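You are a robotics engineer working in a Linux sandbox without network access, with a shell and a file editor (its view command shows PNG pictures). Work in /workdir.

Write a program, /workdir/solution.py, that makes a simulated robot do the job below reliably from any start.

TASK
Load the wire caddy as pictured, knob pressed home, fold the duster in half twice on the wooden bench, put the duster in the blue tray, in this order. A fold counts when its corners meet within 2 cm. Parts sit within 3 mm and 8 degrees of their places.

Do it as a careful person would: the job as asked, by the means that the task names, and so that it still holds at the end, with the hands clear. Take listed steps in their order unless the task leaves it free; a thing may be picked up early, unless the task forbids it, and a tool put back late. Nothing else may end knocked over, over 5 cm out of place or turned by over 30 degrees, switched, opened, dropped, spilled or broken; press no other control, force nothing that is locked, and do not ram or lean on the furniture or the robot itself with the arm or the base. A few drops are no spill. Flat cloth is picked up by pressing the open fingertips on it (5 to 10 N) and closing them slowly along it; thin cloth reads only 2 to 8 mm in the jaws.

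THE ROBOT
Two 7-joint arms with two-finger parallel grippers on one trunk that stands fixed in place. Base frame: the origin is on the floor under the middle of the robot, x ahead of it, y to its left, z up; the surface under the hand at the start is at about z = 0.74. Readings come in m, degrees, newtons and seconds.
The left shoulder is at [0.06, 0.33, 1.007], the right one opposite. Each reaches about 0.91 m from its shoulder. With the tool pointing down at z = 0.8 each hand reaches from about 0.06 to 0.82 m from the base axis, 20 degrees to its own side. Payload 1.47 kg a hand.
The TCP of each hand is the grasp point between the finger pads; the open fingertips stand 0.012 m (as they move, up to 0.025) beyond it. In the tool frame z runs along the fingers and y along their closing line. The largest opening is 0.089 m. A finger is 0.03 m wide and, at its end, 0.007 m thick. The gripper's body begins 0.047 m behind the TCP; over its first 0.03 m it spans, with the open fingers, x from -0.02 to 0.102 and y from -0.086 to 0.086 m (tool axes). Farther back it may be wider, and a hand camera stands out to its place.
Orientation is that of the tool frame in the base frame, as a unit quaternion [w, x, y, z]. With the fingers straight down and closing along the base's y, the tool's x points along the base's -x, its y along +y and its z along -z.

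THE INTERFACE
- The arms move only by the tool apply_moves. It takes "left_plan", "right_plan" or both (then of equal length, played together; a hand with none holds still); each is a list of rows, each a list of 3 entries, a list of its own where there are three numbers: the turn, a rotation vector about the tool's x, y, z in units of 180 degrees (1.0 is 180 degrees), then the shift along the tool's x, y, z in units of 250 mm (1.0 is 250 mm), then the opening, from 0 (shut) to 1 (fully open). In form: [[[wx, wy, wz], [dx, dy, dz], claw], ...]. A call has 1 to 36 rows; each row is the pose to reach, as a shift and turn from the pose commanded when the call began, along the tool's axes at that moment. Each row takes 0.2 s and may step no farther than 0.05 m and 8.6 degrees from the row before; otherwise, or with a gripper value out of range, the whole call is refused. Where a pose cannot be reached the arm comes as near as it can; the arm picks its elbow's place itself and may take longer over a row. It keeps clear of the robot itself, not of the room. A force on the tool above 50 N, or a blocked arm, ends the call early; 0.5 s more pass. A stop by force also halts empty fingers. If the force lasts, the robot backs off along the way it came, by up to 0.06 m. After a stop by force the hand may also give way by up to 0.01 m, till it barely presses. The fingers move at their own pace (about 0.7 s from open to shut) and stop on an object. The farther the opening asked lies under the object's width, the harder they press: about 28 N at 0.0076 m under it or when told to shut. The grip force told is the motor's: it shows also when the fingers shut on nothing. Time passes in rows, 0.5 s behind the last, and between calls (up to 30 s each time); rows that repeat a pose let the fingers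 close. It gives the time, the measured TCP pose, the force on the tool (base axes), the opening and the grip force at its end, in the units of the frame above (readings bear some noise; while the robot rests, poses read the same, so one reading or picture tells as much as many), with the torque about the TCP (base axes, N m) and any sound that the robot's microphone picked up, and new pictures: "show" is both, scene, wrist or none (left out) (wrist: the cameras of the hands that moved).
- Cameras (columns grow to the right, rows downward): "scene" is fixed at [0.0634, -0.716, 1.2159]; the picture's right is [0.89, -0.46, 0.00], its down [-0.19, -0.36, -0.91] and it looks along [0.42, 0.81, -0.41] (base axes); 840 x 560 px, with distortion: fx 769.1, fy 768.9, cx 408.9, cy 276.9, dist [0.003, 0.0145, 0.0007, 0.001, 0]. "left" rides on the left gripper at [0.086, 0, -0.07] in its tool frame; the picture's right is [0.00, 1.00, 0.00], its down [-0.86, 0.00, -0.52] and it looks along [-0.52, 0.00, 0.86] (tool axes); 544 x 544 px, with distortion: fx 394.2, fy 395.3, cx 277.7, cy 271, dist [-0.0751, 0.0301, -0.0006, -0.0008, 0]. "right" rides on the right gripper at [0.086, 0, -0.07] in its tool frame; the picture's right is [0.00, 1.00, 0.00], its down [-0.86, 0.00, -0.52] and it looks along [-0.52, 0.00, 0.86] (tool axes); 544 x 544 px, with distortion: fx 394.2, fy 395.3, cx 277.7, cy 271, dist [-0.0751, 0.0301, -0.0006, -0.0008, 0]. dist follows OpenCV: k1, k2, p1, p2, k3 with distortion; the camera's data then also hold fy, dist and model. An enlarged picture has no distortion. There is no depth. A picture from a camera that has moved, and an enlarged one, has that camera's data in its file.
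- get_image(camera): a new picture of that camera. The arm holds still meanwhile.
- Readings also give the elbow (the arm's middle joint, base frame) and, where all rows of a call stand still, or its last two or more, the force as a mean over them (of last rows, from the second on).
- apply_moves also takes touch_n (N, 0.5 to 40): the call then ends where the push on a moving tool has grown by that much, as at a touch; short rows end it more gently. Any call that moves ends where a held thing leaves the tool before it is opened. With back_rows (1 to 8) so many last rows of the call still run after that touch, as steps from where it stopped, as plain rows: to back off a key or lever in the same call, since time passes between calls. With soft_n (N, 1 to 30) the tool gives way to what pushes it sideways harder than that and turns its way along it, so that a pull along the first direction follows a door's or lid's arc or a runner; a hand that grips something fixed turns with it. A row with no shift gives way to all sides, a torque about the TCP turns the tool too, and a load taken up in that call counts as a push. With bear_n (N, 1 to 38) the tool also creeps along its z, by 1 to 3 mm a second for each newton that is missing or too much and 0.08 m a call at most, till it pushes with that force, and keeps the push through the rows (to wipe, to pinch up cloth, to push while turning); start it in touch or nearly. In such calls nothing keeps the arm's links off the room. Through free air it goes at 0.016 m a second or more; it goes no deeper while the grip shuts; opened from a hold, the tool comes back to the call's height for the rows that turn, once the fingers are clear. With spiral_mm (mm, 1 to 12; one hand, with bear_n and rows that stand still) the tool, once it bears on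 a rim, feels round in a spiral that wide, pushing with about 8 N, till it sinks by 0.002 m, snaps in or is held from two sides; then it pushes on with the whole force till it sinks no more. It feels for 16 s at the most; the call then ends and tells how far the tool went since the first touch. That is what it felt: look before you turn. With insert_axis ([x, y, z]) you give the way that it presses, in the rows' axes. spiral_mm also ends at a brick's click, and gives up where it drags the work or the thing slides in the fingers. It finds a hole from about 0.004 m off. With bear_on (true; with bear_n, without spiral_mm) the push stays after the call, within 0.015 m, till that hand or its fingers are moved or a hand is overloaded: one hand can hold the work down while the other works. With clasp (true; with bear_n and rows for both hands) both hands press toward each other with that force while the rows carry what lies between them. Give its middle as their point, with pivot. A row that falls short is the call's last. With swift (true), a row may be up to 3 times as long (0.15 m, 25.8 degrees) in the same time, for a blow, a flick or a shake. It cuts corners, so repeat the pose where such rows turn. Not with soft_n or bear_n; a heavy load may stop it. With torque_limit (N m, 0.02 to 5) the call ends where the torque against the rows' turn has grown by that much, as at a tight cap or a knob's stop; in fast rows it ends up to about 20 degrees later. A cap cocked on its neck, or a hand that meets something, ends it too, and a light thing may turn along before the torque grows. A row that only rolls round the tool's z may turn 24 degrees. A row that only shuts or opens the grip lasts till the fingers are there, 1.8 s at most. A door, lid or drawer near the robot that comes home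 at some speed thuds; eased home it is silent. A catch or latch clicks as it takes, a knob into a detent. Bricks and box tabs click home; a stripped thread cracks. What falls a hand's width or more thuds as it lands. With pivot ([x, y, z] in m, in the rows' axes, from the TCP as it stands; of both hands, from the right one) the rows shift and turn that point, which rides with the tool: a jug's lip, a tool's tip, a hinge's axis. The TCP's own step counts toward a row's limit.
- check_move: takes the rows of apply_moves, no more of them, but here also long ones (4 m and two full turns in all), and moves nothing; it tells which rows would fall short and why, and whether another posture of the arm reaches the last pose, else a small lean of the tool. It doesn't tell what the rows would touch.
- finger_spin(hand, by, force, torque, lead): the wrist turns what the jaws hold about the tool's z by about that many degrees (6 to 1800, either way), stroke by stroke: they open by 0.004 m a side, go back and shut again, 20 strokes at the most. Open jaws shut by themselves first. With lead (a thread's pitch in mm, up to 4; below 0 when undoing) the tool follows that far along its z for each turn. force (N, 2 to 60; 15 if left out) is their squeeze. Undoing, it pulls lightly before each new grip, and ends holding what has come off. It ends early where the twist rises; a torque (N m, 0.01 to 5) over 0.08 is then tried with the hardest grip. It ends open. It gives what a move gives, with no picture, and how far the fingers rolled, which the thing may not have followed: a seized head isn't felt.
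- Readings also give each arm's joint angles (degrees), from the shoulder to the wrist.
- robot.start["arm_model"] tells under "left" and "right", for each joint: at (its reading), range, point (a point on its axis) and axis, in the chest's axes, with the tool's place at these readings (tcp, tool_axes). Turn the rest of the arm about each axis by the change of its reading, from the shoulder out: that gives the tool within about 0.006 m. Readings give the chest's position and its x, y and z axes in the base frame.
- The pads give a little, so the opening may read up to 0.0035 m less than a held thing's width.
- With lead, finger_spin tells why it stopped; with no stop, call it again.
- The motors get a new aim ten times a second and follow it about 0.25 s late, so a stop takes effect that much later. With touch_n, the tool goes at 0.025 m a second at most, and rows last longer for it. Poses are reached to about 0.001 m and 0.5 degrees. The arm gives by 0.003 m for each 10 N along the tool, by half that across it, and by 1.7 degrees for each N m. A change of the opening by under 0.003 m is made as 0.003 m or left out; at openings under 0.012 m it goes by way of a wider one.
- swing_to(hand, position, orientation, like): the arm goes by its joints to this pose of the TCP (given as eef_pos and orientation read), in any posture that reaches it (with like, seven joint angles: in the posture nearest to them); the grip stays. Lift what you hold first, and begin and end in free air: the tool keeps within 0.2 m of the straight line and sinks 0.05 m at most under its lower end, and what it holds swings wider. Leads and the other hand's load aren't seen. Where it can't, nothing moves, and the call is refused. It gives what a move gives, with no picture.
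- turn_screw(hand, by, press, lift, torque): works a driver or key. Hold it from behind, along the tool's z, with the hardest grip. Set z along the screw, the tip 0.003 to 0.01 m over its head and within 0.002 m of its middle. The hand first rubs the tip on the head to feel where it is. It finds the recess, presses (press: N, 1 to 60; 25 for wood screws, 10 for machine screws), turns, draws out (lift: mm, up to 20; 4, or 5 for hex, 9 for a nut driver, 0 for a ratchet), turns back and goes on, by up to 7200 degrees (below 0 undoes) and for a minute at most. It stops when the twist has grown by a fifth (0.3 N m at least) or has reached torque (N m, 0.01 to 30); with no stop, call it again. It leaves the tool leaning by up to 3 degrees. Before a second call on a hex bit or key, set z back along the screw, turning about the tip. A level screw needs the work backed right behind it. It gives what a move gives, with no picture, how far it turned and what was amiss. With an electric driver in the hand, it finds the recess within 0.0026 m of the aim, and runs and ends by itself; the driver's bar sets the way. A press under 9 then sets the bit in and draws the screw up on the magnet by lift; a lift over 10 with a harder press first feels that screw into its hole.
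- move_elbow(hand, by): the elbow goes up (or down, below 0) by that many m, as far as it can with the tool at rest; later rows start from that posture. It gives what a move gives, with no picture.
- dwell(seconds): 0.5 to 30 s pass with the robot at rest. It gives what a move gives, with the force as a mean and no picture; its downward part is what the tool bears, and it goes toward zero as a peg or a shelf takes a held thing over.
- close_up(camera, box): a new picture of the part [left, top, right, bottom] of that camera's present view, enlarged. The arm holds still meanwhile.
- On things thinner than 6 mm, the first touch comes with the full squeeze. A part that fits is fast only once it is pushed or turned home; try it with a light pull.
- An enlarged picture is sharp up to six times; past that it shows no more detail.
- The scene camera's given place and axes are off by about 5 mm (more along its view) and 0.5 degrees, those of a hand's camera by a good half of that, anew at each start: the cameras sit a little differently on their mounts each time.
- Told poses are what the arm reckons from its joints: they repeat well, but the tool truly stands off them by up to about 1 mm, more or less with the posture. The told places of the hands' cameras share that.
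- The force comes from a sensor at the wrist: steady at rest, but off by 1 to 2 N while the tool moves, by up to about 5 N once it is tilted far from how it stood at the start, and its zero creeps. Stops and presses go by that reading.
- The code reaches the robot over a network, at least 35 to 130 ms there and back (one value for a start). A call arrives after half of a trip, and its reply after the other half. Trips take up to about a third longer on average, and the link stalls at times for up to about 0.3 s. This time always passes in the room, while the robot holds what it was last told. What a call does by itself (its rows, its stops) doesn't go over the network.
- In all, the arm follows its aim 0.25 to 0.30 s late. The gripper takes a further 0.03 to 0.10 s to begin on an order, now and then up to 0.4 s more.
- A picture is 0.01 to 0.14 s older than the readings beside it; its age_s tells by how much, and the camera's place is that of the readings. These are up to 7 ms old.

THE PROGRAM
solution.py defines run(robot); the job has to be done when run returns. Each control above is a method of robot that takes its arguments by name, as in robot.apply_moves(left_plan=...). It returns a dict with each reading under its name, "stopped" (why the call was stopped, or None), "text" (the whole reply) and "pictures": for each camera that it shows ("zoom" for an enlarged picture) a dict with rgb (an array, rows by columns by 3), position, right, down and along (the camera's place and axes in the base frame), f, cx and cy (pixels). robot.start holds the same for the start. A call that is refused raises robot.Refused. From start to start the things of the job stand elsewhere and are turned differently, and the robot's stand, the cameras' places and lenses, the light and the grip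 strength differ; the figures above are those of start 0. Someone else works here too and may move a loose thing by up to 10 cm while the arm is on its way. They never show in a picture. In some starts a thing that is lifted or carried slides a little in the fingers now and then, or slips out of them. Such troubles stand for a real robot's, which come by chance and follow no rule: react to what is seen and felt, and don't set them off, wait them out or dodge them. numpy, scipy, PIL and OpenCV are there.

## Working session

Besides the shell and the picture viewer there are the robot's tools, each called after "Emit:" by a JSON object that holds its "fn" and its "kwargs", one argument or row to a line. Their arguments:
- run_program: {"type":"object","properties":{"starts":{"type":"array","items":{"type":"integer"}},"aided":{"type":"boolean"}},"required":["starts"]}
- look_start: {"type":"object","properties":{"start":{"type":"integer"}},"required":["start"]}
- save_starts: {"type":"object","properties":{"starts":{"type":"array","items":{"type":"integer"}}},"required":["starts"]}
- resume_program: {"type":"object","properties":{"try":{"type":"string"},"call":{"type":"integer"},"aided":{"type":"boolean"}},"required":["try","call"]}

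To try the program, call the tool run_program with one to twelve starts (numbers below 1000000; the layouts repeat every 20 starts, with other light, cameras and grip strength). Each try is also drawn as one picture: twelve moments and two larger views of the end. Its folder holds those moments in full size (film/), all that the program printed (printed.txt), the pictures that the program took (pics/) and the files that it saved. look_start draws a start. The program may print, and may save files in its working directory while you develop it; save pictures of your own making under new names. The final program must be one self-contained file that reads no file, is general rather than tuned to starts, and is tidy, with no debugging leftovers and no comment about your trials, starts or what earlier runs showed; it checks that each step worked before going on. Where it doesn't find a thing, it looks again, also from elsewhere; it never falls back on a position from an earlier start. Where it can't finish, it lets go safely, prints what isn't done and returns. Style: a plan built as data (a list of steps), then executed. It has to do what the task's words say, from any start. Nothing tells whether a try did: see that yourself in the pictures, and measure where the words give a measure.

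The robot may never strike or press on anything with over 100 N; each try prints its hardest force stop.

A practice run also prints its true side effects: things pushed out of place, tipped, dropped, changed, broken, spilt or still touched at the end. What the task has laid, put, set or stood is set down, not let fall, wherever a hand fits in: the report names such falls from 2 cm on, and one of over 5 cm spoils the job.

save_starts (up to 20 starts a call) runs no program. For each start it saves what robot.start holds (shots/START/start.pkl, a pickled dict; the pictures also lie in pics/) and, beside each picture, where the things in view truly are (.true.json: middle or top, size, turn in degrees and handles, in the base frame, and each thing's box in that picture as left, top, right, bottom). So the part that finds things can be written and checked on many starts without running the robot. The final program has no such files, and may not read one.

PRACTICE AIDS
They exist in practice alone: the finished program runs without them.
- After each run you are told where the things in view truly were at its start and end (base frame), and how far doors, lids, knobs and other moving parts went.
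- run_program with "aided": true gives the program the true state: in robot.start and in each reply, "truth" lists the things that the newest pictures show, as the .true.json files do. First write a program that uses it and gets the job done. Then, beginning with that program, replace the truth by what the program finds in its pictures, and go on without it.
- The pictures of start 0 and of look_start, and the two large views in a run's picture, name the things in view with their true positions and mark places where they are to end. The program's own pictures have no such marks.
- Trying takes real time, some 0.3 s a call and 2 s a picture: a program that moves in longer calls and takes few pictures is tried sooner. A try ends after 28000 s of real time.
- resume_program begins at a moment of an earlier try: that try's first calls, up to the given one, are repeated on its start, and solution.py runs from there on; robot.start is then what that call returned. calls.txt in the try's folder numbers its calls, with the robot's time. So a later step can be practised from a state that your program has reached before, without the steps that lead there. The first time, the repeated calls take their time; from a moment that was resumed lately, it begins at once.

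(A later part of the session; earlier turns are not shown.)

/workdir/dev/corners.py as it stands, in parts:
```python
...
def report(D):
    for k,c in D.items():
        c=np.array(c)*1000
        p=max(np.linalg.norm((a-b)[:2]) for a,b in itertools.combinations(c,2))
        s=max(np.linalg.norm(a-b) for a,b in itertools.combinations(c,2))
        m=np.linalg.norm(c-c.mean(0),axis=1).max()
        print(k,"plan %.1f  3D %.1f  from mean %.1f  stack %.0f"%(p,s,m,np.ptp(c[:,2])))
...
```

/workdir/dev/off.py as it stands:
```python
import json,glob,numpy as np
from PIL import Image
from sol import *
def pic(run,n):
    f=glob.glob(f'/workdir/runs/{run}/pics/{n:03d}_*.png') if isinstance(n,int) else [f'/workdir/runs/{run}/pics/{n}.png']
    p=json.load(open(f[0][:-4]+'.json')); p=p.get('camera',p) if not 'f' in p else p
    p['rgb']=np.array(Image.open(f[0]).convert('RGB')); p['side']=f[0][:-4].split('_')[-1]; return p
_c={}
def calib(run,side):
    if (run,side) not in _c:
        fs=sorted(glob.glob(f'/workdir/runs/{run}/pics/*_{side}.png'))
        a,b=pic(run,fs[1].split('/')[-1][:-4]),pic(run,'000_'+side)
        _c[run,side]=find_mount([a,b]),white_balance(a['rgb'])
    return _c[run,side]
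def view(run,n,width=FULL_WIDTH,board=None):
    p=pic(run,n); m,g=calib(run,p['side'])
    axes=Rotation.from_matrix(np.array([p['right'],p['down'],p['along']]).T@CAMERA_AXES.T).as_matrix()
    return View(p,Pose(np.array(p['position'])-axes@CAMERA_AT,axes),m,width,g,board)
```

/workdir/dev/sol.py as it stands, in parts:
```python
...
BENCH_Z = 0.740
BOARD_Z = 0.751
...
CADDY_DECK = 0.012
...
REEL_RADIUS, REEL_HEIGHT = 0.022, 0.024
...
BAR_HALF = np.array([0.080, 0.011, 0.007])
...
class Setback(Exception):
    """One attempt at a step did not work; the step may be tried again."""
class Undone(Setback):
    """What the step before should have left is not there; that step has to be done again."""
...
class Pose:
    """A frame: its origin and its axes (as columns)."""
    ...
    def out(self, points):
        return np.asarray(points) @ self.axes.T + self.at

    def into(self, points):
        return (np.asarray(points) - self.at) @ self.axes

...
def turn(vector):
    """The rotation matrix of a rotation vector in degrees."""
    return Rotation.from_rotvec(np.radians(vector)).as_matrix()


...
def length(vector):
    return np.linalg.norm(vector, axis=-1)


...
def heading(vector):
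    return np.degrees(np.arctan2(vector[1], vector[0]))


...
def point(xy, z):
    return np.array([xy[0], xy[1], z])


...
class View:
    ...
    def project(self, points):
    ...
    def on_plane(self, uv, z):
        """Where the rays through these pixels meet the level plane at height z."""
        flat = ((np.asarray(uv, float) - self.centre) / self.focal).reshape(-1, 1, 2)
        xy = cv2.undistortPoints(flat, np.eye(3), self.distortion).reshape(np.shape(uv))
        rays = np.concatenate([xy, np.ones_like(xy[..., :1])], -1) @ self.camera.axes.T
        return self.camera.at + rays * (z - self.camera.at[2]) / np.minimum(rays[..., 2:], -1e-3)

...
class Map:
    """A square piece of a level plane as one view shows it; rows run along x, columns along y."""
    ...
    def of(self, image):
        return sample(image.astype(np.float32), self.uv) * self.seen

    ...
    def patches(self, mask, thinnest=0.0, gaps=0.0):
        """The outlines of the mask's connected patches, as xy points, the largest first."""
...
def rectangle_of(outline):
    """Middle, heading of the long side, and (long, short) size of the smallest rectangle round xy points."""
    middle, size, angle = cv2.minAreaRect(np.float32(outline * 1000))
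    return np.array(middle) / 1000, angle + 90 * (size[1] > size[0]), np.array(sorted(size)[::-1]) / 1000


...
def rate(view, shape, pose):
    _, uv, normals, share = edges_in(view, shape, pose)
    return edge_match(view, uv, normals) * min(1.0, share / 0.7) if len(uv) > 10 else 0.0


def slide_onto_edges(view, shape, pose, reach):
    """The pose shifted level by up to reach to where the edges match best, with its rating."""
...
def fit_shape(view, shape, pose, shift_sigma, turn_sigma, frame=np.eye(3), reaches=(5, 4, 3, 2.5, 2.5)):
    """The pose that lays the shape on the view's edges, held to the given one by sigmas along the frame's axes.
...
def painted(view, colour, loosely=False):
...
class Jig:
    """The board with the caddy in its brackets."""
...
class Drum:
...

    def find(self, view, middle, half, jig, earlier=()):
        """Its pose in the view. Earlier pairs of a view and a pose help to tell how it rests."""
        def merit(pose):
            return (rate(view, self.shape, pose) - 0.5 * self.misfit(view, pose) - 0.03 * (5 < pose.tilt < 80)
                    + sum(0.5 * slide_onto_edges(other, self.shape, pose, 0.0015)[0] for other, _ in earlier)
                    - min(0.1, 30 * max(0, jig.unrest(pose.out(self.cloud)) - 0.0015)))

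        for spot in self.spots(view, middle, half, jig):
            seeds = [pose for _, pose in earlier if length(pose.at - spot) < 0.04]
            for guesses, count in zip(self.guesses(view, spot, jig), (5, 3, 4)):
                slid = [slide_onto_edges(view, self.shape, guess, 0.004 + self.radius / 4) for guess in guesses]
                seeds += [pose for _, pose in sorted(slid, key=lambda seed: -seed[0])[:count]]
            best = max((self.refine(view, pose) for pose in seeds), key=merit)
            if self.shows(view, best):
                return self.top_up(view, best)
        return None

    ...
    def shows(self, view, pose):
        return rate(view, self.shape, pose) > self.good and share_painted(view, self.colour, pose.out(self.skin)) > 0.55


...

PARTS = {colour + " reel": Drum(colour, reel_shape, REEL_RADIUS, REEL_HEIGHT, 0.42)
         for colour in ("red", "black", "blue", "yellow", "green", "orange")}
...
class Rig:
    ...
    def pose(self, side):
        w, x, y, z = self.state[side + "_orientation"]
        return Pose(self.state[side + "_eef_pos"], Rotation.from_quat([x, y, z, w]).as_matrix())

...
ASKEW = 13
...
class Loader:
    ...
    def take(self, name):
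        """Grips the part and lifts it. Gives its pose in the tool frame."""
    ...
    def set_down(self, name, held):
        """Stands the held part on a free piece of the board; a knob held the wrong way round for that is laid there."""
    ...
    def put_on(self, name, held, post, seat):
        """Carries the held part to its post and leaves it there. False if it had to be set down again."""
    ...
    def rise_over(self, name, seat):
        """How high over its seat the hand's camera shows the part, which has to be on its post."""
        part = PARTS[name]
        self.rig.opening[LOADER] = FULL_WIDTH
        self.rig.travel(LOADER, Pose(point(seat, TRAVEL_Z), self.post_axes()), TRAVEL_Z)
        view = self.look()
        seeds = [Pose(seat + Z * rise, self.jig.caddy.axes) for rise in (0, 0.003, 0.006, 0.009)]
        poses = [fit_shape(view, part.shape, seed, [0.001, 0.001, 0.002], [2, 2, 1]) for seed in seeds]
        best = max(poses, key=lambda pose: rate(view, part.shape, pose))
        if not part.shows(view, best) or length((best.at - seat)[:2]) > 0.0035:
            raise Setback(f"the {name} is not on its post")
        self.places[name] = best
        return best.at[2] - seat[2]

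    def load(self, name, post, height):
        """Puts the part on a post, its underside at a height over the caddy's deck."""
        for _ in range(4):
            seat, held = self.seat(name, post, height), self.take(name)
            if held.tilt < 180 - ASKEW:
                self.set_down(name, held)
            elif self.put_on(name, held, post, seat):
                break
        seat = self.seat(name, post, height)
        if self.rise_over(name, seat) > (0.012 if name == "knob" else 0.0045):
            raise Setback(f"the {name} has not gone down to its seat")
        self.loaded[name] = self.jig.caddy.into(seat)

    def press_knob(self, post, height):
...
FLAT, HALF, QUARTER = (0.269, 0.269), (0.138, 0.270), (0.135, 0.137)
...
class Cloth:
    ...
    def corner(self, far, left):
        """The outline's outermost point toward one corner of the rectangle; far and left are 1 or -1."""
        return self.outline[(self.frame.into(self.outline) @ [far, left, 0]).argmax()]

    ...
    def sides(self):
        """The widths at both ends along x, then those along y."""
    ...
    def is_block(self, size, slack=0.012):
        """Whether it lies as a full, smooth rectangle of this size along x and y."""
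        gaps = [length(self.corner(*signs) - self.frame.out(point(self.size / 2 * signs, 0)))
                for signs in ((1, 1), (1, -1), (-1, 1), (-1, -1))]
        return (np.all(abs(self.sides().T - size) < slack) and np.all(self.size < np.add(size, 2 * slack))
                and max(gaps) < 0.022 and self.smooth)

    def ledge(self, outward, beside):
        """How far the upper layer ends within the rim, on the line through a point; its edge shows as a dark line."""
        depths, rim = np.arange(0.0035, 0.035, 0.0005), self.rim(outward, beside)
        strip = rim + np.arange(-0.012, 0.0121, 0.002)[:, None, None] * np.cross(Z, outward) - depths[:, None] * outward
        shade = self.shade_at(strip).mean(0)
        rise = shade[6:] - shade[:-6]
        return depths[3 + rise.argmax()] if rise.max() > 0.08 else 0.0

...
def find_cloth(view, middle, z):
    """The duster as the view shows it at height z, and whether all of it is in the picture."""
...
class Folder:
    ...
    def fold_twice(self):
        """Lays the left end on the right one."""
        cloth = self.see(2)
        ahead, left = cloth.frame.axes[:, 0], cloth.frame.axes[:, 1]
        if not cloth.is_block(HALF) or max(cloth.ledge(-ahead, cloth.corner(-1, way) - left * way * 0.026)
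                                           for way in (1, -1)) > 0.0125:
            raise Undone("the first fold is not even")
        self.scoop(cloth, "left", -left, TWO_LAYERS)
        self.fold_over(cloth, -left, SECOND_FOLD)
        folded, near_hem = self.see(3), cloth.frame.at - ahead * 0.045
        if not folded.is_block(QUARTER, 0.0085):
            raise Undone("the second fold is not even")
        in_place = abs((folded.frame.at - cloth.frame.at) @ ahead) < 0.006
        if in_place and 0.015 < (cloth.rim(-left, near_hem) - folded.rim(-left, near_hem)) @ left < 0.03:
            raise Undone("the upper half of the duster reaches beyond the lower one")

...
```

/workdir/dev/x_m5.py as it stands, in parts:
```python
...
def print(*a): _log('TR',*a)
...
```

```bash
cd /workdir/dev; cat > z1.py <<'E'
import sys,glob,re
from off import *
def info(run,n,z=BENCH_Z+0.015):
    v=view(run,n); mid=v.on_plane([272,272],z)
    c,whole=find_cloth(v,mid,z)
    if c is None: return None
    gaps=[length(c.corner(*s)-c.frame.out(point(c.size/2*s,0))) for s in ((1,1),(1,-1),(-1,1),(-1,-1))]
    return c,v,gaps
if __name__=='__main__':
  for run in sorted(glob.glob('/workdir/runs/064_*')+glob.glob('/workdir/runs/054_*')+glob.glob('/workdir/runs/052_*')):
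    run=run.split('/')[-1]
    fs=sorted(glob.glob(f'/workdir/runs/{run}/pics/*.png'))
    last=None
    for f in fs[-14:] if run[-3:] not in('457','445') else fs[40:]:
        n=f.split('/')[-1][:-4]
        if 'scene' in n: continue
        p=pic(run,n)
        if p['position'][2]<1.1: continue
        r=info(run,n)
        if r is None: continue
        c,v,gaps=r
        if max(c.size)>0.17: continue
        a,l=c.frame.axes[:,0],c.frame.axes[:,1]
        led=[c.ledge(-l,c.corner(-1,-1)+a*k) for k in (0.02,0.06,0.115)]+[c.ledge(-a,c.corner(-1,-1)+l*0.026)]
        print(run,n,'sides',np.round(c.sides().ravel()*1000).astype(int),'crease %.4f'%c.creased,'gap %.0f'%(max(gaps)*1000),'ledge',np.round(np.array(led)*1000).astype(int),c.is_block(QUARTER),c.is_block(QUARTER,0.0085))
E
time python3 z1.py
```

```text
052_start424 255_left sides [136 135 133 137] crease 0.0000 gap 7 ledge [12 12  5  5] True True
052_start424 256_left sides [136 136 134 137] crease 0.0000 gap 5 ledge [12 12  5  5] True True
052_start424 259_right sides [137 136 131 141] crease 0.0133 gap 17 ledge [ 5 26 20  5] True True
052_start424 277_right sides [134 133 131 136] crease 0.0000 gap 8 ledge [12 12  5  0] True True
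052_start425 262_left sides [135 137 132 138] crease 0.0000 gap 6 ledge [10  9  0  5] True True
052_start425 263_left sides [137 137 132 138] crease 0.0000 gap 6 ledge [9 8 0 5] True True
052_start425 266_right sides [138 136 125 133] crease 0.0000 gap 15 ledge [ 5 20 17  5] False False
052_start425 283_right sides [132 134 131 137] crease 0.0000 gap 7 ledge [10  9  0  0] True True
052_start426 287_left sides [136 138 134 142] crease 0.0018 gap 9 ledge [15 13  7  6] True True
052_start426 288_left sides [137 138 135 141] crease 0.0020 gap 7 ledge [15 13  7  6] True True
052_start426 291_right sides [135 137 130 139] crease 0.0209 gap 16 ledge [21 28 24  6] False False
052_start426 311_right sides [133 135 131 137] crease 0.0000 gap 7 ledge [12 10  5  0] True True
052_start427 243_left sides [136 137 134 139] crease 0.0005 gap 8 ledge [14 10  7  5] True True
052_start427 244_left sides [135 137 134 139] crease 0.0003 gap 8 ledge [14 10  6  5] True True
052_start427 247_right sides [136 134 123 134] crease 0.0235 gap 15 ledge [ 5  8 24  0] False False
052_start427 265_right sides [134 135 132 137] crease 0.0000 gap 9 ledge [12 10  6  0] True True
052_start428 233_left sides [137 137 132 140] crease 0.0000 gap 6 ledge [14 10  5  0] True True
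052_start428 234_left sides [137 137 133 140] crease 0.0000 gap 6 ledge [14 10  5  0] True True
052_start428 237_right sides [137 137 119 129] crease 0.0014 gap 17 ledge [ 6 23 22  0] False False
052_start428 257_right sides [133 134 131 138] crease 0.0000 gap 7 ledge [12 11  0  0] True True
052_start429 229_left sides [138 136 134 139] crease 0.0000 gap 7 ledge [10 12  0  5] True True
052_start429 230_left sides [138 136 134 140] crease 0.0000 gap 7 ledge [10 12  0  5] True True
052_start429 234_right sides [137 135 129 139] crease 0.0089 gap 16 ledge [16 24 18  5] True True
052_start429 251_right sides [133 133 131 137] crease 0.0000 gap 8 ledge [10  0  0  0] True True
052_start430 243_left sides [137 136 133 137] crease 0.0000 gap 6 ledge [12 12  5  5] True True
052_start430 244_left sides [137 135 133 137] crease 0.0000 gap 6 ledge [12 12  5  5] True True
052_start430 247_right sides [138 136 131 143] crease 0.0181 gap 17 ledge [ 6 28 22  5] False False
052_start430 264_right sides [132 133 131 135] crease 0.0000 gap 6 ledge [10  8  0  0] True True
052_start431 252_left sides [137 135 133 137] crease 0.0000 gap 7 ledge [10  9  5  5] True True
052_start431 253_left sides [137 135 133 137] crease 0.0000 gap 7 ledge [10 10  5  5] True True
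052_start431 256_right sides [138 137 131 143] crease 0.0010 gap 18 ledge [ 6 24 22  5] True True
052_start431 274_right sides [132 134 131 137] crease 0.0000 gap 8 ledge [11  8  0  0] True True
052_start432 269_left sides [135 139 134 139] crease 0.0001 gap 7 ledge [12 12  0  8] True True
052_start432 270_left sides [135 137 133 139] crease 0.0000 gap 8 ledge [12 12  0  7] True True
052_start432 273_right sides [136 137 130 141] crease 0.0142 gap 19 ledge [ 5 26 22  7] True True
052_start432 290_right sides [132 135 131 137] crease 0.0000 gap 8 ledge [12 10  0  0] True True
052_start433 213_left sides [137 137 133 138] crease 0.0000 gap 5 ledge [12 10  0  5] True True
052_start433 214_left sides [137 137 133 138] crease 0.0000 gap 5 ledge [12 10  0  5] True True
052_start433 217_right sides [138 137 120 130] crease 0.0061 gap 18 ledge [ 6 24 22  0] False False
052_start433 237_right sides [134 135 131 136] crease 0.0000 gap 5 ledge [12 10  0  0] True True
052_start434 249_left sides [136 136 134 139] crease 0.0000 gap 6 ledge [14 14  0  5] True True
052_start434 250_left sides [136 137 133 140] crease 0.0000 gap 6 ledge [14 14  0  5] True True
052_start434 255_right sides [136 136 114 124] crease 0.0162 gap 16 ledge [ 5 26 21  5] False False
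052_start434 273_right sides [132 134 131 137] crease 0.0000 gap 8 ledge [12 11  0  0] True True
052_start435 224_left sides [137 138 134 139] crease 0.0000 gap 9 ledge [13 12  0  0] True True
052_start435 225_left sides [138 138 134 139] crease 0.0000 gap 9 ledge [13 12  0  5] True True
052_start435 230_right sides [140 138 133 143] crease 0.0033 gap 15 ledge [ 5 24 18  0] True True
052_start435 248_right sides [134 136 130 138] crease 0.0000 gap 10 ledge [14  0  0  0] True True
054_start436 236_left sides [137 137 134 140] crease 0.0000 gap 7 ledge [12 12  5  5] True True
054_start436 237_left sides [137 137 134 139] crease 0.0000 gap 7 ledge [12 12  5  5] True True
054_start436 240_right sides [138 136 114 126] crease 0.0064 gap 19 ledge [ 5 24 20  5] False False
054_start436 257_right sides [133 133 130 137] crease 0.0000 gap 7 ledge [10  8  0  0] True True
054_start437 213_left sides [137 137 135 141] crease 0.0000 gap 7 ledge [10 10  0  5] True True
054_start437 215_left sides [136 138 135 140] crease 0.0022 gap 9 ledge [10 12  5  5] True True
054_start437 218_right sides [139 137 124 135] crease 0.0076 gap 18 ledge [15 20 15  5] False False
054_start437 238_right sides [134 134 131 137] crease 0.0000 gap 9 ledge [10  0  0  0] True True
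054_start438 217_left sides [136 137 134 139] crease 0.0000 gap 6 ledge [12 11  0  0] True True
054_start438 218_left sides [136 137 134 140] crease 0.0000 gap 8 ledge [12 12  0  0] True True
054_start438 221_right sides [137 136 129 139] crease 0.0019 gap 17 ledge [20 21 18  0] True True
054_start438 241_right sides [132 133 131 138] crease 0.0000 gap 9 ledge [12 10  0  0] True True
054_start439 252_left sides [135 139 137 142] crease 0.0000 gap 8 ledge [ 0 12  0  8] True True
054_start439 253_left sides [135 139 136 142] crease 0.0000 gap 8 ledge [12 12  0  8] True True
054_start439 258_right sides [136 138 125 138] crease 0.0038 gap 17 ledge [18 22 17  8] True False
054_start439 278_right sides [132 135 132 141] crease 0.0000 gap 9 ledge [13  0  0  5] True True
054_start440 219_left sides [135 140 134 141] crease 0.0007 gap 8 ledge [12 12  0 10] True True
054_start440 220_left sides [134 140 134 141] crease 0.0007 gap 9 ledge [12 13  0 10] True True
054_start440 224_right sides [134 141 138 145] crease 0.0047 gap 11 ledge [20 24 19 10] True True
054_start440 243_right sides [130 137 131 141] crease 0.0000 gap 14 ledge [14  0  5  5] True True
054_start441 263_left sides [138 136 134 141] crease 0.0000 gap 7 ledge [14 12  5  5] True True
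054_start441 267_left sides [137 135 134 140] crease 0.0000 gap 9 ledge [14 12  5  5] True True
054_start441 270_right sides [140 135 140 145] crease 0.0057 gap 8 ledge [20 20 14  0] True True
054_start441 288_right sides [131 133 131 138] crease 0.0000 gap 8 ledge [12 10  0  0] True True
054_start442 229_left sides [136 137 134 142] crease 0.0000 gap 9 ledge [14 12  0  5] True True
054_start442 231_left sides [136 138 134 142] crease 0.0010 gap 11 ledge [14 13  5  5] True True
054_start442 235_right sides [138 135 127 141] crease 0.0087 gap 20 ledge [20 22 18  0] True False
054_start442 252_right sides [132 132 132 139] crease 0.0000 gap 8 ledge [13 12  0  0] True True
054_start443 268_left sides [136 136 136 140] crease 0.0000 gap 6 ledge [12 10  0  0] True True
054_start443 270_left sides [136 137 135 139] crease 0.0002 gap 7 ledge [13 12  5  0] True True
054_start443 273_right sides [136 138 122 133] crease 0.0000 gap 19 ledge [19 20 14  0] False False
054_start443 290_right sides [133 133 131 137] crease 0.0000 gap 8 ledge [12 11  0  0] True True
054_start444 228_left sides [139 139 137 141] crease 0.0000 gap 10 ledge [12 12  0  5] True True
054_start444 230_left sides [139 139 135 140] crease 0.0000 gap 11 ledge [12 14  5  5] True True
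054_start444 233_right sides [138 137 130 142] crease 0.0000 gap 15 ledge [16 22 16  0] True True
054_start444 251_right sides [135 136 131 139] crease 0.0000 gap 9 ledge [12  0  0  0] True True
054_start445 249_left sides [135 134 141 151] crease 0.0000 gap 11 ledge [18 16  0  8] False False
054_start445 253_left sides [136 135 140 151] crease 0.0000 gap 12 ledge [19 18  5  8] False False
054_start445 254_left sides [136 134 140 150] crease 0.0000 gap 12 ledge [19 17  5  8] False False
054_start445 350_left sides [140 136 140 145] crease 0.0000 gap 14 ledge [12 12  0  0] True True
054_start445 352_left sides [139 136 138 145] crease 0.0000 gap 13 ledge [14 12  0  5] True True
054_start445 353_left sides [140 137 139 145] crease 0.0000 gap 14 ledge [14 12  5  5] True True
054_start445 518_left sides [138 134 144 147] crease 0.0000 gap 15 ledge [11 11  0  0] True False
054_start445 522_left sides [138 135 143 147] crease 0.0000 gap 13 ledge [13 12  0  5] True False
054_start445 523_left sides [138 135 143 147] crease 0.0000 gap 14 ledge [14 12  0  5] True False
054_start445 657_left sides [139 135 140 147] crease 0.0000 gap 15 ledge [14 12  0  5] True False
054_start445 661_left sides [140 134 140 146] crease 0.0000 gap 17 ledge [15 13  0  5] True False
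054_start445 662_left sides [140 135 140 146] crease 0.0000 gap 17 ledge [14 13  0  5] True False
054_start445 735_left sides [134 136 137 146] crease 0.0000 gap 9 ledge [15 14  0  6] True False
054_start445 737_left sides [134 135 136 146] crease 0.0034 gap 13 ledge [17 16  7  6] True False
054_start445 740_right sides [136 135 138 147] crease 0.0030 gap 18 ledge [22 23 18  5] True False
054_start445 757_right sides [131 133 134 146] crease 0.0000 gap 11 ledge [14 12  5  0] True False
054_start446 236_left sides [135 138 134 140] crease 0.0000 gap 7 ledge [12 11  0  8] True True
054_start446 237_left sides [135 138 133 141] crease 0.0000 gap 9 ledge [13 10  0  8] True True
054_start446 240_right sides [136 138 130 143] crease 0.0077 gap 19 ledge [19 23 20  8] True True
054_start446 259_right sides [132 135 130 139] crease 0.0000 gap 10 ledge [12 10  0  0] True True
054_start447 267_left sides [135 137 134 141] crease 0.0000 gap 9 ledge [13 10  0  5] True True
054_start447 269_left sides [135 139 133 140] crease 0.0000 gap 12 ledge [14 12  5  5] True True
054_start447 272_right sides [138 136 133 146] crease 0.0175 gap 16 ledge [20 20 18  5] False False
054_start447 290_right sides [132 135 131 139] crease 0.0000 gap 9 ledge [12 11  0  0] True True
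064_start448 256_left sides [138 135 135 141] crease 0.0026 gap 9 ledge [12 14  0  0] True True
064_start448 258_left sides [137 135 136 141] crease 0.0110 gap 11 ledge [14 16  6  0] True True
064_start448 261_right sides [139 137 125 142] crease 0.0080 gap 23 ledge [20 26 16  5] False False
064_start448 281_right sides [133 134 132 137] crease 0.0000 gap 8 ledge [0 0 0 0] True True
064_start449 226_left sides [137 137 135 141] crease 0.0000 gap 8 ledge [12 12  0  6] True True
064_start449 227_left sides [137 137 135 141] crease 0.0000 gap 7 ledge [12 12  0  6] True True
064_start449 230_right sides [137 137 128 138] crease 0.0033 gap 16 ledge [18 22 16  5] True False
064_start449 247_right sides [131 133 130 138] crease 0.0000 gap 8 ledge [11  0  0  0] True True
064_start450 270_left sides [134 137 134 140] crease 0.0018 gap 10 ledge [14 14  0  5] True True
064_start450 271_left sides [134 136 133 140] crease 0.0018 gap 7 ledge [14 14  0  5] True True
064_start450 275_right sides [136 137 127 139] crease 0.0142 gap 18 ledge [20 24 18  5] True False
064_start450 292_right sides [132 135 130 140] crease 0.0000 gap 11 ledge [14  0  0  0] True True
064_start451 288_left sides [137 136 134 140] crease 0.0000 gap 7 ledge [13 12  0  5] True True
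064_start451 290_left sides [137 137 134 141] crease 0.0015 gap 11 ledge [16 14  5  5] True True
064_start451 293_right sides [138 136 133 145] crease 0.0049 gap 14 ledge [20 24 18  5] True True
064_start451 310_right sides [133 134 131 138] crease 0.0000 gap 8 ledge [12  0  0  0] True True
064_start452 239_left sides [135 136 135 141] crease 0.0036 gap 8 ledge [14 14  0  5] True True
064_start452 241_left sides [135 136 134 141] crease 0.0103 gap 9 ledge [15 16  5  5] True True
064_start452 245_right sides [135 135 133 146] crease 0.0096 gap 16 ledge [20 24 17  0] True False
064_start452 262_right sides [132 133 131 139] crease 0.0000 gap 9 ledge [12  0  0  0] True True
064_start453 233_left sides [136 137 133 141] crease 0.0000 gap 8 ledge [14 13  0  5] True True
064_start453 236_left sides [136 136 134 142] crease 0.0016 gap 11 ledge [15 14  5  5] True True
064_start453 239_right sides [137 136 134 147] crease 0.0005 gap 19 ledge [20 22 18  5] True False
064_start453 256_right sides [131 134 131 139] crease 0.0000 gap 9 ledge [12  0  0  0] True True
064_start454 253_left sides [135 136 135 140] crease 0.0000 gap 8 ledge [13 14  0  5] True True
064_start454 256_left sides [135 136 134 140] crease 0.0000 gap 10 ledge [15 14  5  5] True True
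064_start454 259_right sides [134 135 126 138] crease 0.0005 gap 17 ledge [20 23 18  5] True False
064_start454 276_right sides [131 132 131 138] crease 0.0000 gap 8 ledge [12 12  0  0] True True
064_start455 243_left sides [138 136 133 134] crease 0.0000 gap 7 ledge [ 8 10  0  5] True True
064_start455 245_left sides [137 135 133 134] crease 0.0000 gap 6 ledge [10 12  5  0] True True
064_start455 248_right sides [141 137 139 139] crease 0.0134 gap 8 ledge [15 21 11  0] True True
064_start455 268_right sides [133 133 131 132] crease 0.0000 gap 6 ledge [8 0 0 0] True True
064_start456 212_left sides [139 139 135 141] crease 0.0000 gap 7 ledge [14 14  5  0] True True
064_start456 214_left sides [138 138 135 142] crease 0.0000 gap 9 ledge [16 16  5  5] True True
064_start456 217_right sides [141 139 115 127] crease 0.0163 gap 16 ledge [20 24 16  0] False False
064_start456 235_right sides [135 135 132 141] crease 0.0000 gap 10 ledge [15  0  0  0] True True
064_start457 277_left sides [136 136 134 141] crease 0.0101 gap 8 ledge [14 14  0  5] True True
064_start457 279_left sides [135 137 134 142] crease 0.0179 gap 10 ledge [16 16  5  5] False False
064_start457 280_left sides [135 136 135 142] crease 0.0172 gap 9 ledge [16 16  5  5] False False
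064_start457 281_left sides [135 136 134 141] crease 0.0209 gap 10 ledge [16 16  5  5] False False
064_start457 282_left sides [135 136 134 142] crease 0.0186 gap 10 ledge [16 16  5  5] False False
064_start457 370_left sides [133 130 140 144] crease 0.0136 gap 10 ledge [20 20 16  5] True True
064_start457 371_left sides [133 131 140 144] crease 0.0138 gap 10 ledge [20 20 16  5] True True
064_start457 375_right sides [135 132 130 138] crease 0.0591 gap 13 ledge [32 10  7  5] False False
064_start457 394_right sides [131 134 135 141] crease 0.0000 gap 10 ledge [16 15 14  9] True True
064_start459 254_left sides [133 136 133 139] crease 0.0014 gap 6 ledge [12 11  0  5] True True
064_start459 255_left sides [134 136 132 139] crease 0.0021 gap 6 ledge [12 12  0  5] True True
064_start459 261_right sides [136 135 132 144] crease 0.0209 gap 16 ledge [22  5 19  5] False False
064_start459 280_right sides [131 133 130 137] crease 0.0000 gap 7 ledge [12 10  0  0] True True
real	1m59.463s
user	1m50.338s
sys	0m11.984s
```

```bash
cd /workdir/dev; cat > z2.py <<'E'
from corners import report
report({448:[[0.367,-0.265,0.758],[0.366,-0.261,0.753],[0.368,-0.257,0.747],[0.368,-0.252,0.767]],
449:[[0.372,-0.4,0.767],[0.372,-0.403,0.747],[0.371,-0.409,0.752],[0.371,-0.412,0.762]],
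450:[[0.322,-0.304,0.765],[0.321,-0.309,0.747],[0.318,-0.312,0.753],[0.322,-0.318,0.759]],
451:[[0.416,-0.393,0.768],[0.421,-0.403,0.747],[0.414,-0.402,0.751],[0.415,-0.407,0.762]],
452:[[0.422,-0.295,0.766],[0.424,-0.302,0.747],[0.421,-0.302,0.752],[0.422,-0.309,0.759]],
453:[[0.38,-0.306,0.765],[0.385,-0.314,0.747],[0.381,-0.317,0.752],[0.381,-0.32,0.76]],
454:[[0.359,-0.358,0.767],[0.36,-0.366,0.747],[0.357,-0.367,0.752],[0.357,-0.371,0.762]],
455:[[0.34,-0.398,0.765],[0.347,-0.4,0.747],[0.342,-0.401,0.752],[0.34,-0.407,0.76]],
456:[[0.338,-0.423,0.766],[0.346,-0.433,0.747],[0.342,-0.433,0.752],[0.342,-0.439,0.761]],
457:[[0.38,-0.321,0.754],[0.38,-0.317,0.747],[0.392,-0.305,0.773],[0.388,-0.324,0.761]],
459:[[0.423,-0.241,0.767],[0.422,-0.249,0.747],[0.419,-0.25,0.753],[0.419,-0.254,0.763]]})
E
python3 z2.py; sed -n 150,304p src/20_view.py; cat x_res.py; cat hook.py
```

```text
448 plan 13.0  3D 20.6  from mean 12.7  stack 20
449 plan 12.0  3D 20.2  from mean 11.7  stack 20
450 plan 14.0  3D 18.7  from mean 11.3  stack 18
451 plan 14.0  3D 23.8  from mean 13.8  stack 21
452 plan 14.0  3D 20.3  from mean 12.2  stack 19
453 plan 14.0  3D 20.3  from mean 12.3  stack 18
454 plan 13.2  3D 21.6  from mean 12.5  stack 20
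455 plan 9.9  3D 19.4  from mean 10.3  stack 18
456 plan 16.5  3D 22.9  from mean 13.7  stack 19
457 plan 20.0  3D 31.0  from mean 19.8  stack 26
459 plan 13.6  3D 21.6  from mean 12.3  stack 20
    return [line_edge(centre + side + Z * high, centre + side + Z * low, count),
            line_edge(centre - side + Z * low, centre - side + Z * high, count)]


def face_edges(half, z, counts, margin):
    (x, y), (nx, ny) = half[:2], counts
    return [line_edge((s * (margin - x), -s * y, z), (s * (x - margin), -s * y, z), nx) for s in (1, -1)] + \
           [line_edge((s * x, s * (margin - y), z), (s * x, s * (y - margin), z), ny) for s in (1, -1)]


def reel_shape(eye):
    edges = []
    for z in (REEL_HEIGHT / 2, -REEL_HEIGHT / 2):
        facing = eye[2] / z > 1
        edges.append(rim_edge(z, REEL_RADIUS, 48 if facing else 36, eye, facing))
        if facing:
            edges.append(hole_edge(Z * z, 0.0045))
    return np.concatenate(edges)


def knob_shape(eye):
    half, bevel = KNOB_HEIGHT / 2, 0.0014
    edges = flank_edges(np.zeros(3), KNOB_RADIUS, 0.002 - half, half - 0.003, 6, eye)
    edges.append(rim_edge(-half, KNOB_RADIUS, 28, eye, eye[2] < -half))
    flat = ring_edge(Z * half, KNOB_RADIUS - bevel, 28)
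    if unit(eye)[2] > 0.6:
        edges.append(flat)
    elif eye[2] > half:
        edges += [flat[flat[:, 0, :2] @ eye[:2] < 0], rim_edge(half - bevel, KNOB_RADIUS, 28, eye, False)]
    else:
        edges.append(rim_edge(half - bevel, KNOB_RADIUS, 28, eye, False))
    if unit(eye)[2] < -0.3:
        edges.append(hole_edge(Z * -half, 0.0038))
    return np.concatenate(edges)


def bar_shape(eye):
    holes = [hole_edge(point((k * POST_PITCH, 0), BAR_HALF[2]), 0.0044) for k in (-1, 0, 1)]
    return np.concatenate(face_edges(BAR_HALF, BAR_HALF[2], (24, 6), 0.003) + holes)


def caddy_shape(eye):
    edges = face_edges(CADDY_HALF, CADDY_DECK, (24, 10), 0.006)
    for post, top in POST_TOPS.items():
        edges += flank_edges(X * post * POST_PITCH, POST_RADIUS, CADDY_DECK + 0.015, top - 0.006, 10, eye)
    return np.concatenate(edges)


def finger_shape(eye):
    """The open fingers' outline, about the camera's nominal place."""
    y = FULL_WIDTH / 2
    edges = np.concatenate([line_edge((0.011, y, 0.01012), (-0.010, y, 0.01012), 12),
                            line_edge((-0.01396, y, 0.007), (-0.01396, y, -0.028), 18),
                            line_edge((0.01339, y + 0.0065, 0.01245), (0.01339, y + 0.0035, 0.01245), 3),
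                            line_edge((0.01339, y + 0.0092, 0.0005), (0.01339, y + 0.0092, 0.0105), 6),
                            line_edge((0.01339, y + 0.01019, -0.019), (0.01339, y + 0.01019, -0.006), 7)])
    return np.concatenate([edges, edges * [[1, -1, 1], [-1, 1, -1]]]) - [CAMERA_AT, np.zeros(3)]


def edges_in(view, shape, pose):
    """A shape's edge points that the view shows: own coordinates, pixels and normals."""
    edges = shape(pose.into(view.camera.at))
    uv = view.project(pose.out(edges[:, 0]))
    along = unit(view.project(pose.out(edges[:, 0] + 1e-4 * edges[:, 1])) - uv)
    seen = view.sees(pose.out(edges[:, 0]))
    return edges[seen, 0], uv[seen], along[seen, ::-1] * [-1, 1], seen.mean()


def edge_match(view, uv, normals):
    """From 0 to 1: how well the picture's edges run through these pixels, square to the normals."""
    doubled = np.stack([normals[:, 0] ** 2 - normals[:, 1] ** 2, 2 * normals[:, 0] * normals[:, 1]], -1)
    grain = sample(view.grain, uv)
    strength = np.sqrt(length(grain))
    aligned = np.maximum((unit(grain) * doubled).sum(-1), 0) ** 4
    return (aligned * strength / (strength + 0.025)).mean(-1)


def rate(view, shape, pose):
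    _, uv, normals, share = edges_in(view, shape, pose)
    return edge_match(view, uv, normals) * min(1.0, share / 0.7) if len(uv) > 10 else 0.0


def slide_onto_edges(view, shape, pose, reach):
    """The pose shifted level by up to reach to where the edges match best, with its rating."""
    _, uv, normals, share = edges_in(view, shape, pose)
    if len(uv) <= 10:
        return 0.0, pose
    pixels = reach * view.focal[0] / length(pose.at - view.camera.at)
    steps = np.arange(-pixels, pixels + 1, 1.5)
    shifts = np.stack(np.meshgrid(steps, steps), -1).reshape(-1, 1, 2)
    match = edge_match(view, uv + shifts, normals)
    best = view.on_plane(view.project(pose.at) + shifts[match.argmax(), 0], pose.at[2])
    return match.max() * min(1.0, share / 0.7), Pose(best, pose.axes)


def edge_offsets(view, uv, normals, reach):
    """How far along each normal the strongest edge lies, and how much it can be trusted."""
    steps = np.arange(-reach, reach + 0.01, 0.25)
    line = uv[:, None] + normals[:, None] * steps[:, None]
    ahead, behind = (sample(view.rgb, line + side * normals[:, None]) for side in (0.75, -0.75))
    slope = length(ahead - behind) * (sample(view.free, line) > 0.9)
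    peak = (slope * (1 - 0.4 * (steps / reach) ** 2)).argmax(1)
    top = slope[np.arange(len(uv)), peak]
    weight = np.maximum(slope - 0.6 * top[:, None], 0) * (abs(steps - steps[peak, None]) < 1.6)
    return (weight * steps).sum(1) / (weight.sum(1) + 1e-9), top ** 2 / (top ** 2 + 25)


def fit_shape(view, shape, pose, shift_sigma, turn_sigma, frame=np.eye(3), reaches=(5, 4, 3, 2.5, 2.5)):
    """The pose that lays the shape on the view's edges, held to the given one by sigmas along the frame's axes.

    A seventh unknown lets the outline grow or shrink a little, as blur makes it do.
    """
    sigma = np.r_[shift_sigma, turn_sigma, 0.4]

    def changed(state):
        change = state * sigma
        return Pose(pose.at + frame @ change[:3], turn(frame @ change[3:6]) @ pose.axes)

    state = np.zeros(7)
    for reach in reaches:
        own, uv, normals, _ = edges_in(view, shape, changed(state))
        if len(uv) < 5:
            break
        offset, trust = edge_offsets(view, uv, normals, reach)
        offset = offset - state[6] * sigma[6]
        columns = [((view.project(changed(state + 0.01 * nudge).out(own)) - uv) * normals).sum(1) / 0.01
                   for nudge in np.eye(7)[:6]]
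        slope, step = np.stack(columns + [np.full(len(uv), sigma[6])], 1), np.zeros(7)
        for scale in (reach / 2, reach / 4, 0.6):
            weighted = slope.T * trust / (1 + ((offset - slope @ step) / scale) ** 2) / 0.8 ** 2
            step = np.linalg.solve(weighted @ slope + np.eye(7), weighted @ offset - state)
        state = state + step
    return changed(state)


def find_mount(pictures):
    """The camera's true place on the gripper, from how it shows the open fingers."""
    nominal = Pose(CAMERA_AT, CAMERA_AXES)
    brightest = np.max([picture["rgb"].max(2) for picture in pictures], 0)
    view = View(dict(pictures[0], rgb=np.dstack([brightest] * 3)), Pose(np.zeros(3)), nominal, None, 1.0)
    shifts = np.stack(np.meshgrid(*[np.arange(-36, 37, 2.0)] * 2), -1).reshape(-1, 1, 2)
    best, seed = -1, None
    for depth in np.arange(-0.009, 0.0091, 0.0015):
        pose = Pose(CAMERA_AT + CAMERA_AXES[:, 2] * depth)
        _, uv, normals, _ = edges_in(view, finger_shape, pose)
        outside, inside = (sample(view.value, uv + shifts + side * normals) for side in (2.5, -2.5))
        contrast = np.clip((outside - inside) / (inside + 10), 0, 0.6).mean(1)
        if contrast.max() > best:
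            distance = nominal.into(pose.out(finger_shape(None)[:, 0]))[:, 2].mean()
            best = contrast.max()
            seed = pose.moved(CAMERA_AXES[:, :2] @ (shifts[contrast.argmax(), 0] * distance / view.focal))
    fingers = fit_shape(view, finger_shape, seed, [0.003] * 3, [0.15] * 3)
    return Pose(CAMERA_AT) * fingers.inverse() * nominal


_gr=get_ready
def get_ready(rig):
    pics=rig.robot.start.setdefault('pictures',{})
    for side in SHOULDERS:
        if side not in pics: pics[side]=rig.robot.get_image(camera=side)['pictures'][side]
    _gr(rig)
def pretend(self, n):
    self.look_from_above((0.51,0.37),0.48)
    b=[t for t in _S['truth'] if t['name']=='wire caddy board'][0]['centre']
    self.jig=Jig(Pose([b[0]+0.1055,b[1],BOARD_Z],turn(Z*90)))
    for s in FULL[1:1+n]:
        name,post,h=s.arguments
        self.loaded[name]=np.array([post*POST_PITCH,0,CADDY_DECK+h+PARTS[name].height/2])
        self.places[name]=Pose(self.jig.caddy.out(self.loaded[name]),self.jig.caddy.axes)
    self.survey(); self.measure_caddy()
Loader.pretend=pretend
FULL=PLAN


# ======== DEV HOOK ========
import pickle as _pk, time as _tm, functools as _ft, traceback as _tb
_S = {'n': 0, 'rig': None, 'truth': None, 'views': [], 't0': _tm.time()}
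def _log(*a):
    t = _S['rig'].state['time_s'] if _S['rig'] else 0
    open('log.txt', 'a').write('%6.1f ' % t + ' '.join(_fmt(x) for x in a) + '\n')
def _fmt(x):
    if isinstance(x, Pose):
        if x.axes[2, 2] < 0:
            y, l = yaw_and_lean(x.axes); return '<%.1f %.1f %.1f y%.0f l%.1f,%.1f>' % (*(x.at * 1000), y, l[0], l[1])
        l = lean_of(x.axes[:, 2]); return '(%.1f %.1f %.1f h%.1f l%.1f,%.1f)' % (*(x.at * 1000), heading(x.axes[:, 0]), l[0], l[1])
    if isinstance(x, View): return 'V%d' % x.n
    if isinstance(x, np.ndarray): return str(np.round(x, 4).tolist()) if x.size < 14 else 'arr%s' % (x.shape,)
    if isinstance(x, (float, np.floating)): return '%.4g' % x
    if isinstance(x, (list, tuple)): return '[' + ' '.join(_fmt(y) for y in x[:8]) + ']'
    if isinstance(x, (Jig, Loader, Rig, Folder)): return ''
    if isinstance(x, Cloth): return 'Cloth %s size %s sides %s area %.4f cr %.3f' % (_fmt(x.frame), np.round(x.size * 1000), np.round(x.sides().ravel() * 1000), x.area, x.creased)
    if isinstance(x, (Drum, Bar)): return x.colour
    return str(x)
def _wrap(cls, name, args=True):
    f = getattr(cls, name) if cls else globals()[name]
    @_ft.wraps(f)
    def g(*a, **k):
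        try: r = f(*a, **k)
        except Setback as e:
            if not getattr(e, 'seen', 0): _log('!!', name, 'SETBACK', e); e.seen = 1
            raise
        _log(name, *(a if args else [x for x in a[1:2] if not isinstance(x, Cloth)]), '->', r); return r
    setattr(cls, name, g) if cls else globals().__setitem__(name, g)
_init = Rig.__init__
def _i(self, robot): _init(self, _Proxy(robot)); _S['rig'] = self
Rig.__init__ = _i
class _Proxy:
    def __init__(self, robot): self._r = robot
    def __getattr__(self, k): return getattr(self._r, k)
    def get_image(self, camera):
        r = self._r.get_image(camera=camera); _S['n'] += 1; _S['truth'] = r.get('truth'); _S['pic'] = r['pictures'][camera]; return r
_look = Rig.look
def _l(self, side, holding=False, board=None):
    v = _look(self, side, holding, board); v.n = _S['n']; m = self.mounts[side]
    _S['views'].append(dict(n=v.n, side=side, pic={k: x for k, x in _S['pic'].items() if k != 'rgb'}, tool=(v.tool.at, v.tool.axes), mount=(m.at, m.axes),
        width=None if holding else self.width(side), gain=self.gains[side], truth=_S['truth'], t=self.state['time_s']))
    _pk.dump(_S['views'], open('views.pkl', 'wb'))
    d = [t for t in _S['truth'] or [] if t['name'] == 'duster']
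    if d and _S.get('cloth'): _log('  V%d' % v.n, side, 'TRUE', [[round(c * 1000) for c in p] for p in d[0]['own_corners']].__repr__(), d[0]['lies_open'], d[0]['top_z'])
    return v
Rig.look = _l
def _report(tag, self, sides, k):
    s = self.state
    _log('  ', tag, *[x for h in sides for x in (h[0], self.pose(h), 'F%s w%.1f' % (s[h + '_ft_force'], s[h + '_gripper_width'] * 1000), 'J%d,%d,%d,%d,%d,%d' % tuple(s[h + '_joint angles'][:6]))], k or '',
         (s['stopped'] or '')[:90], *[key[:40] + ':' + str(s[key])[:110] for key in s if 'reach' in key or 'sound' in key or 'spiral' in key or 'heard' in key])
_play = Rig.play
def _p(self, ways, step=ROW_STEP, **k):
    r = _play(self, ways, step, **k); _report('mv', self, ways, k)
    for h in ways:
        if r and not self.is_at(h, ways[h][-1], 0.003): _log('     OFF', h, ways[h][-1], self.state[h + '_joint angles'], self.state['text'][-200:] if 0 else '')
    return r
Rig.play = _p
_sw = Rig.swing
def _s(self, side, goal): _sw(self, side, goal); _report('SWING', self, [side], '')
Rig.swing = _s
_fing = Rig.fingers
def _f(self, o, *a, **k):
    _fing(self, o, *a, **k); _report('fg', self, o, k)
    if 'spiral_mm' in k: _log(self.state['text'][:400].replace('\n', ' | '))
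Rig.fingers = _f
for _c, _n in ((Drum, 'find'), (Bar, 'find')):
    def _mk(f):
        def g(self, view, *a):
            r = f(self, view, *a); msg = ''
            if r is not None:
                T = [t for t in _S['truth'] or [] if t['name'] in ('wire reel', 'knob', 'top bar')]
                if T:
                    t = min(T, key=lambda t: length(r.at - t['centre'])); msg = 'err %s tilt %s' % (np.round((r.at - t['centre']) * 1000, 1), t['tilt'])
                msg += ' r%.2f' % rate(view, self.shape, r)
            _log('find', self, view, r, msg); return r
        return g
    setattr(_c, _n, _mk(getattr(_c, _n)))
for _n in ('best_grip', 'measure_hold', 'rise_over', 'lower_onto', 'take', 'set_down', 'load', 'press_knob', 'find_jig', 'put_on'): _wrap(Loader, _n, False)
_wrap(None, 'find_caddy'); _wrap(None, 'find_mount', False); _wrap(Rig, 'reaches')
_mc = Loader.measure_caddy
def _m(self): _mc(self); _log('caddy', self.jig.caddy, [t['centre'] for t in _S['truth'] or [] if t['name'] == 'wire caddy'])
Loader.measure_caddy = _m
for _n in ('corner_grip', 'see', 'lay_out', 'shake_out', 'drag', 'trail', 'come_down', 'pinch', 'fold_over', 'fold_once', 'fold_twice', 'put_in_tray', 'spread', 'scoop', 'check_tray'):
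    if _n != 'spot': _wrap(Folder, _n, False)
_wrap(None, 'find_tray', False); _wrap(Cloth, 'is_block', True); _wrap(Cloth, 'shows_in', False)
_es = Folder.edge_shift
def _e(*a): r = _es(*a); _log('edge_shift', a[1], r); return r
Folder.edge_shift = staticmethod(_e)
_co = attempt
def attempt(step, worker, refusal):
    _S['cloth'] = step.worker != 'loader'
    _log('=== STEP', step.title, 'real %.0f' % (_tm.time() - _S['t0']))
    r = _co(step, worker, refusal)
    if r: _log('!! FAILED', repr(r))
    return r
_run = run
def run(robot):
    try: _run(robot)
    except Exception:
        _log('!! CRASH', _tb.format_exc()); raise
    _log('=== END real %.0f' % (_tm.time() - _S['t0']))
_ho = Folder.holding
def _h(self, sides, least=PINCH_WIDTH):
    side = list(sides)[0]
    if PEEK and self.rig.pose(side).at[2] > 0.95: self.rig.look(side)
    _ho(self, sides, least)
Folder.holding = _h
PEEK = 0
```

```bash
cd /workdir/dev; cp -r src src_064; cp ../solution.py solution_064.py; python3 - <<'E'
def sub(p,a,b):
    s=open(p).read(); assert s.count(a)==1,(p,a,s.count(a)); open(p,'w').write(s.replace(a,b))
p='src/30_find.py'
s=open(p).read()
i=s.index("    def find(self, view, middle, half, jig, earlier=()):\n        plan = Map(view, middle, half + 0.09")
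j=s.index("PARTS = {colour")
s=s[:i]+'''    def patches(self, view, middle, half, level):
        """Middle, heading and length of the white patches that would have its size if it lay at this level."""
        plan = Map(view, middle, half + 0.09, level + self.height, 0.001)
        light = plan.of(painted(view, "white") * view.value)
        for outline in [patch for least in (175, 150, 120) for patch in plan.patches(light > least, 0.010, 0.012)[:8]]:
            centre, angle, size = rectangle_of(outline)
            if 0.09 < size[0] < 0.19 and 0.015 < size[1] < 0.04:
                yield point(centre, plan.z), angle, size[0]

    def fits(self, view, patch, rests):
        """Its poses in a patch, one for each pair of a floor and a slope."""
        centre, angle, span = patch
        for floor, slope in rests:
            top = view.on_plane(view.project(centre), floor + self.height)
            guess = Pose(top - Z * BAR_HALF[2], turn(Z * angle) @ turn(Y * slope))
            guess = slide_onto_edges(view, bar_shape, guess, 0.008 + abs(0.16 - span) / 2)[1]
            yield fit_shape(view, bar_shape, guess, [0.004, 0.004, 0.002], [1, 1 + abs(slope) / 2, 3], guess.axes)

    def find(self, view, middle, half, jig, earlier=()):
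        """Its pose in the view: on the board, on the bench, across the board's edge, or on top of the reels."""
        def merit(pose):
            return (rate(view, bar_shape, pose) + 0.02 * (pose.tilt < 2)
                    + sum(0.5 * slide_onto_edges(other, bar_shape, pose, 0.0015)[0] for other, _ in earlier))

        def best_shown(patches, rests):
            poses = (max(self.fits(view, patch, rests), key=merit) for patch in patches)
            return next(([pose] for pose in poses if self.shows(view, pose)), [])

        reels = BOARD_Z + CADDY_DECK + 2 * REEL_HEIGHT
        low = best_shown(self.patches(view, middle, half, BOARD_Z),
                         ((BOARD_Z, 0), (BENCH_Z, 0), (BOARD_Z - 0.002, 6), (BOARD_Z - 0.002, -6)))
        high = best_shown((patch for patch in self.patches(view, middle, half, reels) if jig.floor(patch[0]) > BOARD_Z),
                          [(reels + rise, 0) for rise in (0, 0.008, 0.016, 0.025)])
        return max(low + high, key=merit, default=None)


'''+s[j:]
open(p,'w').write(s)

p='src/50_caddy.py'
sub(p,'''        """How high over its seat the hand's camera shows the part, which has to be on its post."""''',
'''        """How high over its seat the hand's camera shows the part; infinite if it is not on its post."""''')
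sub(p,'''            raise Setback(f"the {name} is not on its post")
''','''            return np.inf
''')
sub(p,'''    def load(self, name, post, height):
        """Puts the part on a post, its underside at a height over the caddy's deck."""
        for _ in range(4):
            seat, held = self.seat(name, post, height), self.take(name)
            if held.tilt < 180 - ASKEW:
                self.set_down(name, held)
            elif self.put_on(name, held, post, seat):
                break
        seat = self.seat(name, post, height)
        if self.rise_over(name, seat) > (0.012 if name == "knob" else 0.0045):
            raise Setback(f"the {name} has not gone down to its seat")
        self.loaded[name] = self.jig.caddy.into(seat)
''','''    def is_seated(self, name, post, height):
        """Whether the part shows at its seat; for the knob, the post's tip will do."""
        return self.rise_over(name, self.seat(name, post, height)) < (0.012 if name == "knob" else 0.0045)

    def fetch(self, name, post, height):
        """Takes the part to its post; while it comes askew in the fingers, it is set down and taken anew."""
        for _ in range(4):
            seat, held = self.seat(name, post, height), self.take(name)
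            if held.tilt < 180 - ASKEW:
                self.set_down(name, held)
            elif self.put_on(name, held, post, seat):
                return

    def load(self, name, post, height):
        """Puts the part on a post, its underside at a height over the caddy's deck, unless it has slipped onto it."""
        if not (self.unsure and self.is_seated(name, post, height)):
            self.fetch(name, post, height)
            if not self.is_seated(name, post, height):
                raise Setback(f"the {name} is not at its seat")
        self.loaded[name] = self.jig.caddy.into(self.seat(name, post, height))
''')

p='src/60_duster.py'
sub(p,'''        """Whether it lies as a full, smooth rectangle of this size along x and y."""''',
'''        """Whether it lies as a full, smooth rectangle of this size along x and y; stacked hems pass for creases."""''')
sub(p,"and max(gaps) < 0.022 and self.smooth)","and max(gaps) < 0.022 and (self.smooth or size == QUARTER and self.creased < 0.04))")
sub(p,'''        in_place = abs(''','''        tip = folded.corner(-1, -1)
        if np.hypot(folded.ledge(-left, tip + ahead * 0.02), folded.ledge(-ahead, tip + left * 0.026)) > 0.0195:
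            raise Undone("the duster's corners do not meet")
        in_place = abs(''')
E
python3 build.py; awk 'length>120' sol.py
cat > z3.py <<'E'
import sys,glob,time
from off import *
import importlib.util
spec=importlib.util.spec_from_file_location('old','/workdir/dev/solution_064.py'); old=importlib.util.module_from_spec(spec); spec.loader.exec_module(old)
def f(p): return None if p is None else (np.round(p.at*1000,1).tolist(),round(heading(p.axes[:,0])),round(p.tilt,1))
run='064_start458'
jig=Jig(Pose([0.595,0.3955,BOARD_Z],turn(Z*90)))
for n in (9,12,133,136,146,148,153,155,162):
    try: v=view(run,n,board=jig.board)
    except Exception as e: print(n,'-'); continue
    t=time.time(); a=PARTS['top bar'].find(v,jig.board.at,0.36,jig); t=time.time()-t
    b=old.PARTS['top bar'].find(v,jig.board.at,0.36,jig)
    print(n,f(a),a and round(rate(v,bar_shape,a),2),'old',f(b),b and round(rate(v,bar_shape,b),2),round(t,2))
E
python3 z3.py
```

```text
9 ([519.0, 418.4, 757.8], 90, np.float64(0.2)) 0.94 old ([519.0, 418.4, 757.8], 90, np.float64(0.2)) 0.94 0.57
12 ([519.9, 418.1, 758.5], 90, np.float64(0.5)) 0.94 old ([519.9, 418.1, 758.5], 90, np.float64(0.5)) 0.94 0.58
133 None None old None None 1.98
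136 ([520.0, 417.6, 758.5], 90, np.float64(0.1)) 0.95 old ([520.0, 417.6, 758.5], 90, np.float64(0.1)) 0.95 0.76
146 ([595.9, 396.2, 818.4], 90, np.float64(0.0)) 0.87 old None None 0.75
148 ([594.5, 396.9, 818.8], 90, np.float64(0.2)) 0.88 old ([616.5, 374.4, 760.5], 90, np.float64(1.0)) 0.56 0.84
153 ([595.6, 396.0, 818.4], 90, np.float64(0.1)) 0.87 old None None 1.07
155 ([595.2, 396.7, 818.6], 90, np.float64(0.0)) 0.88 old ([615.9, 376.8, 762.4], 89, np.float64(1.6)) 0.58 0.76
162 ([595.6, 396.9, 818.3], 90, np.float64(0.2)) 0.88 old ([616.1, 377.0, 762.9], 89, np.float64(1.6)) 0.59 0.65
```

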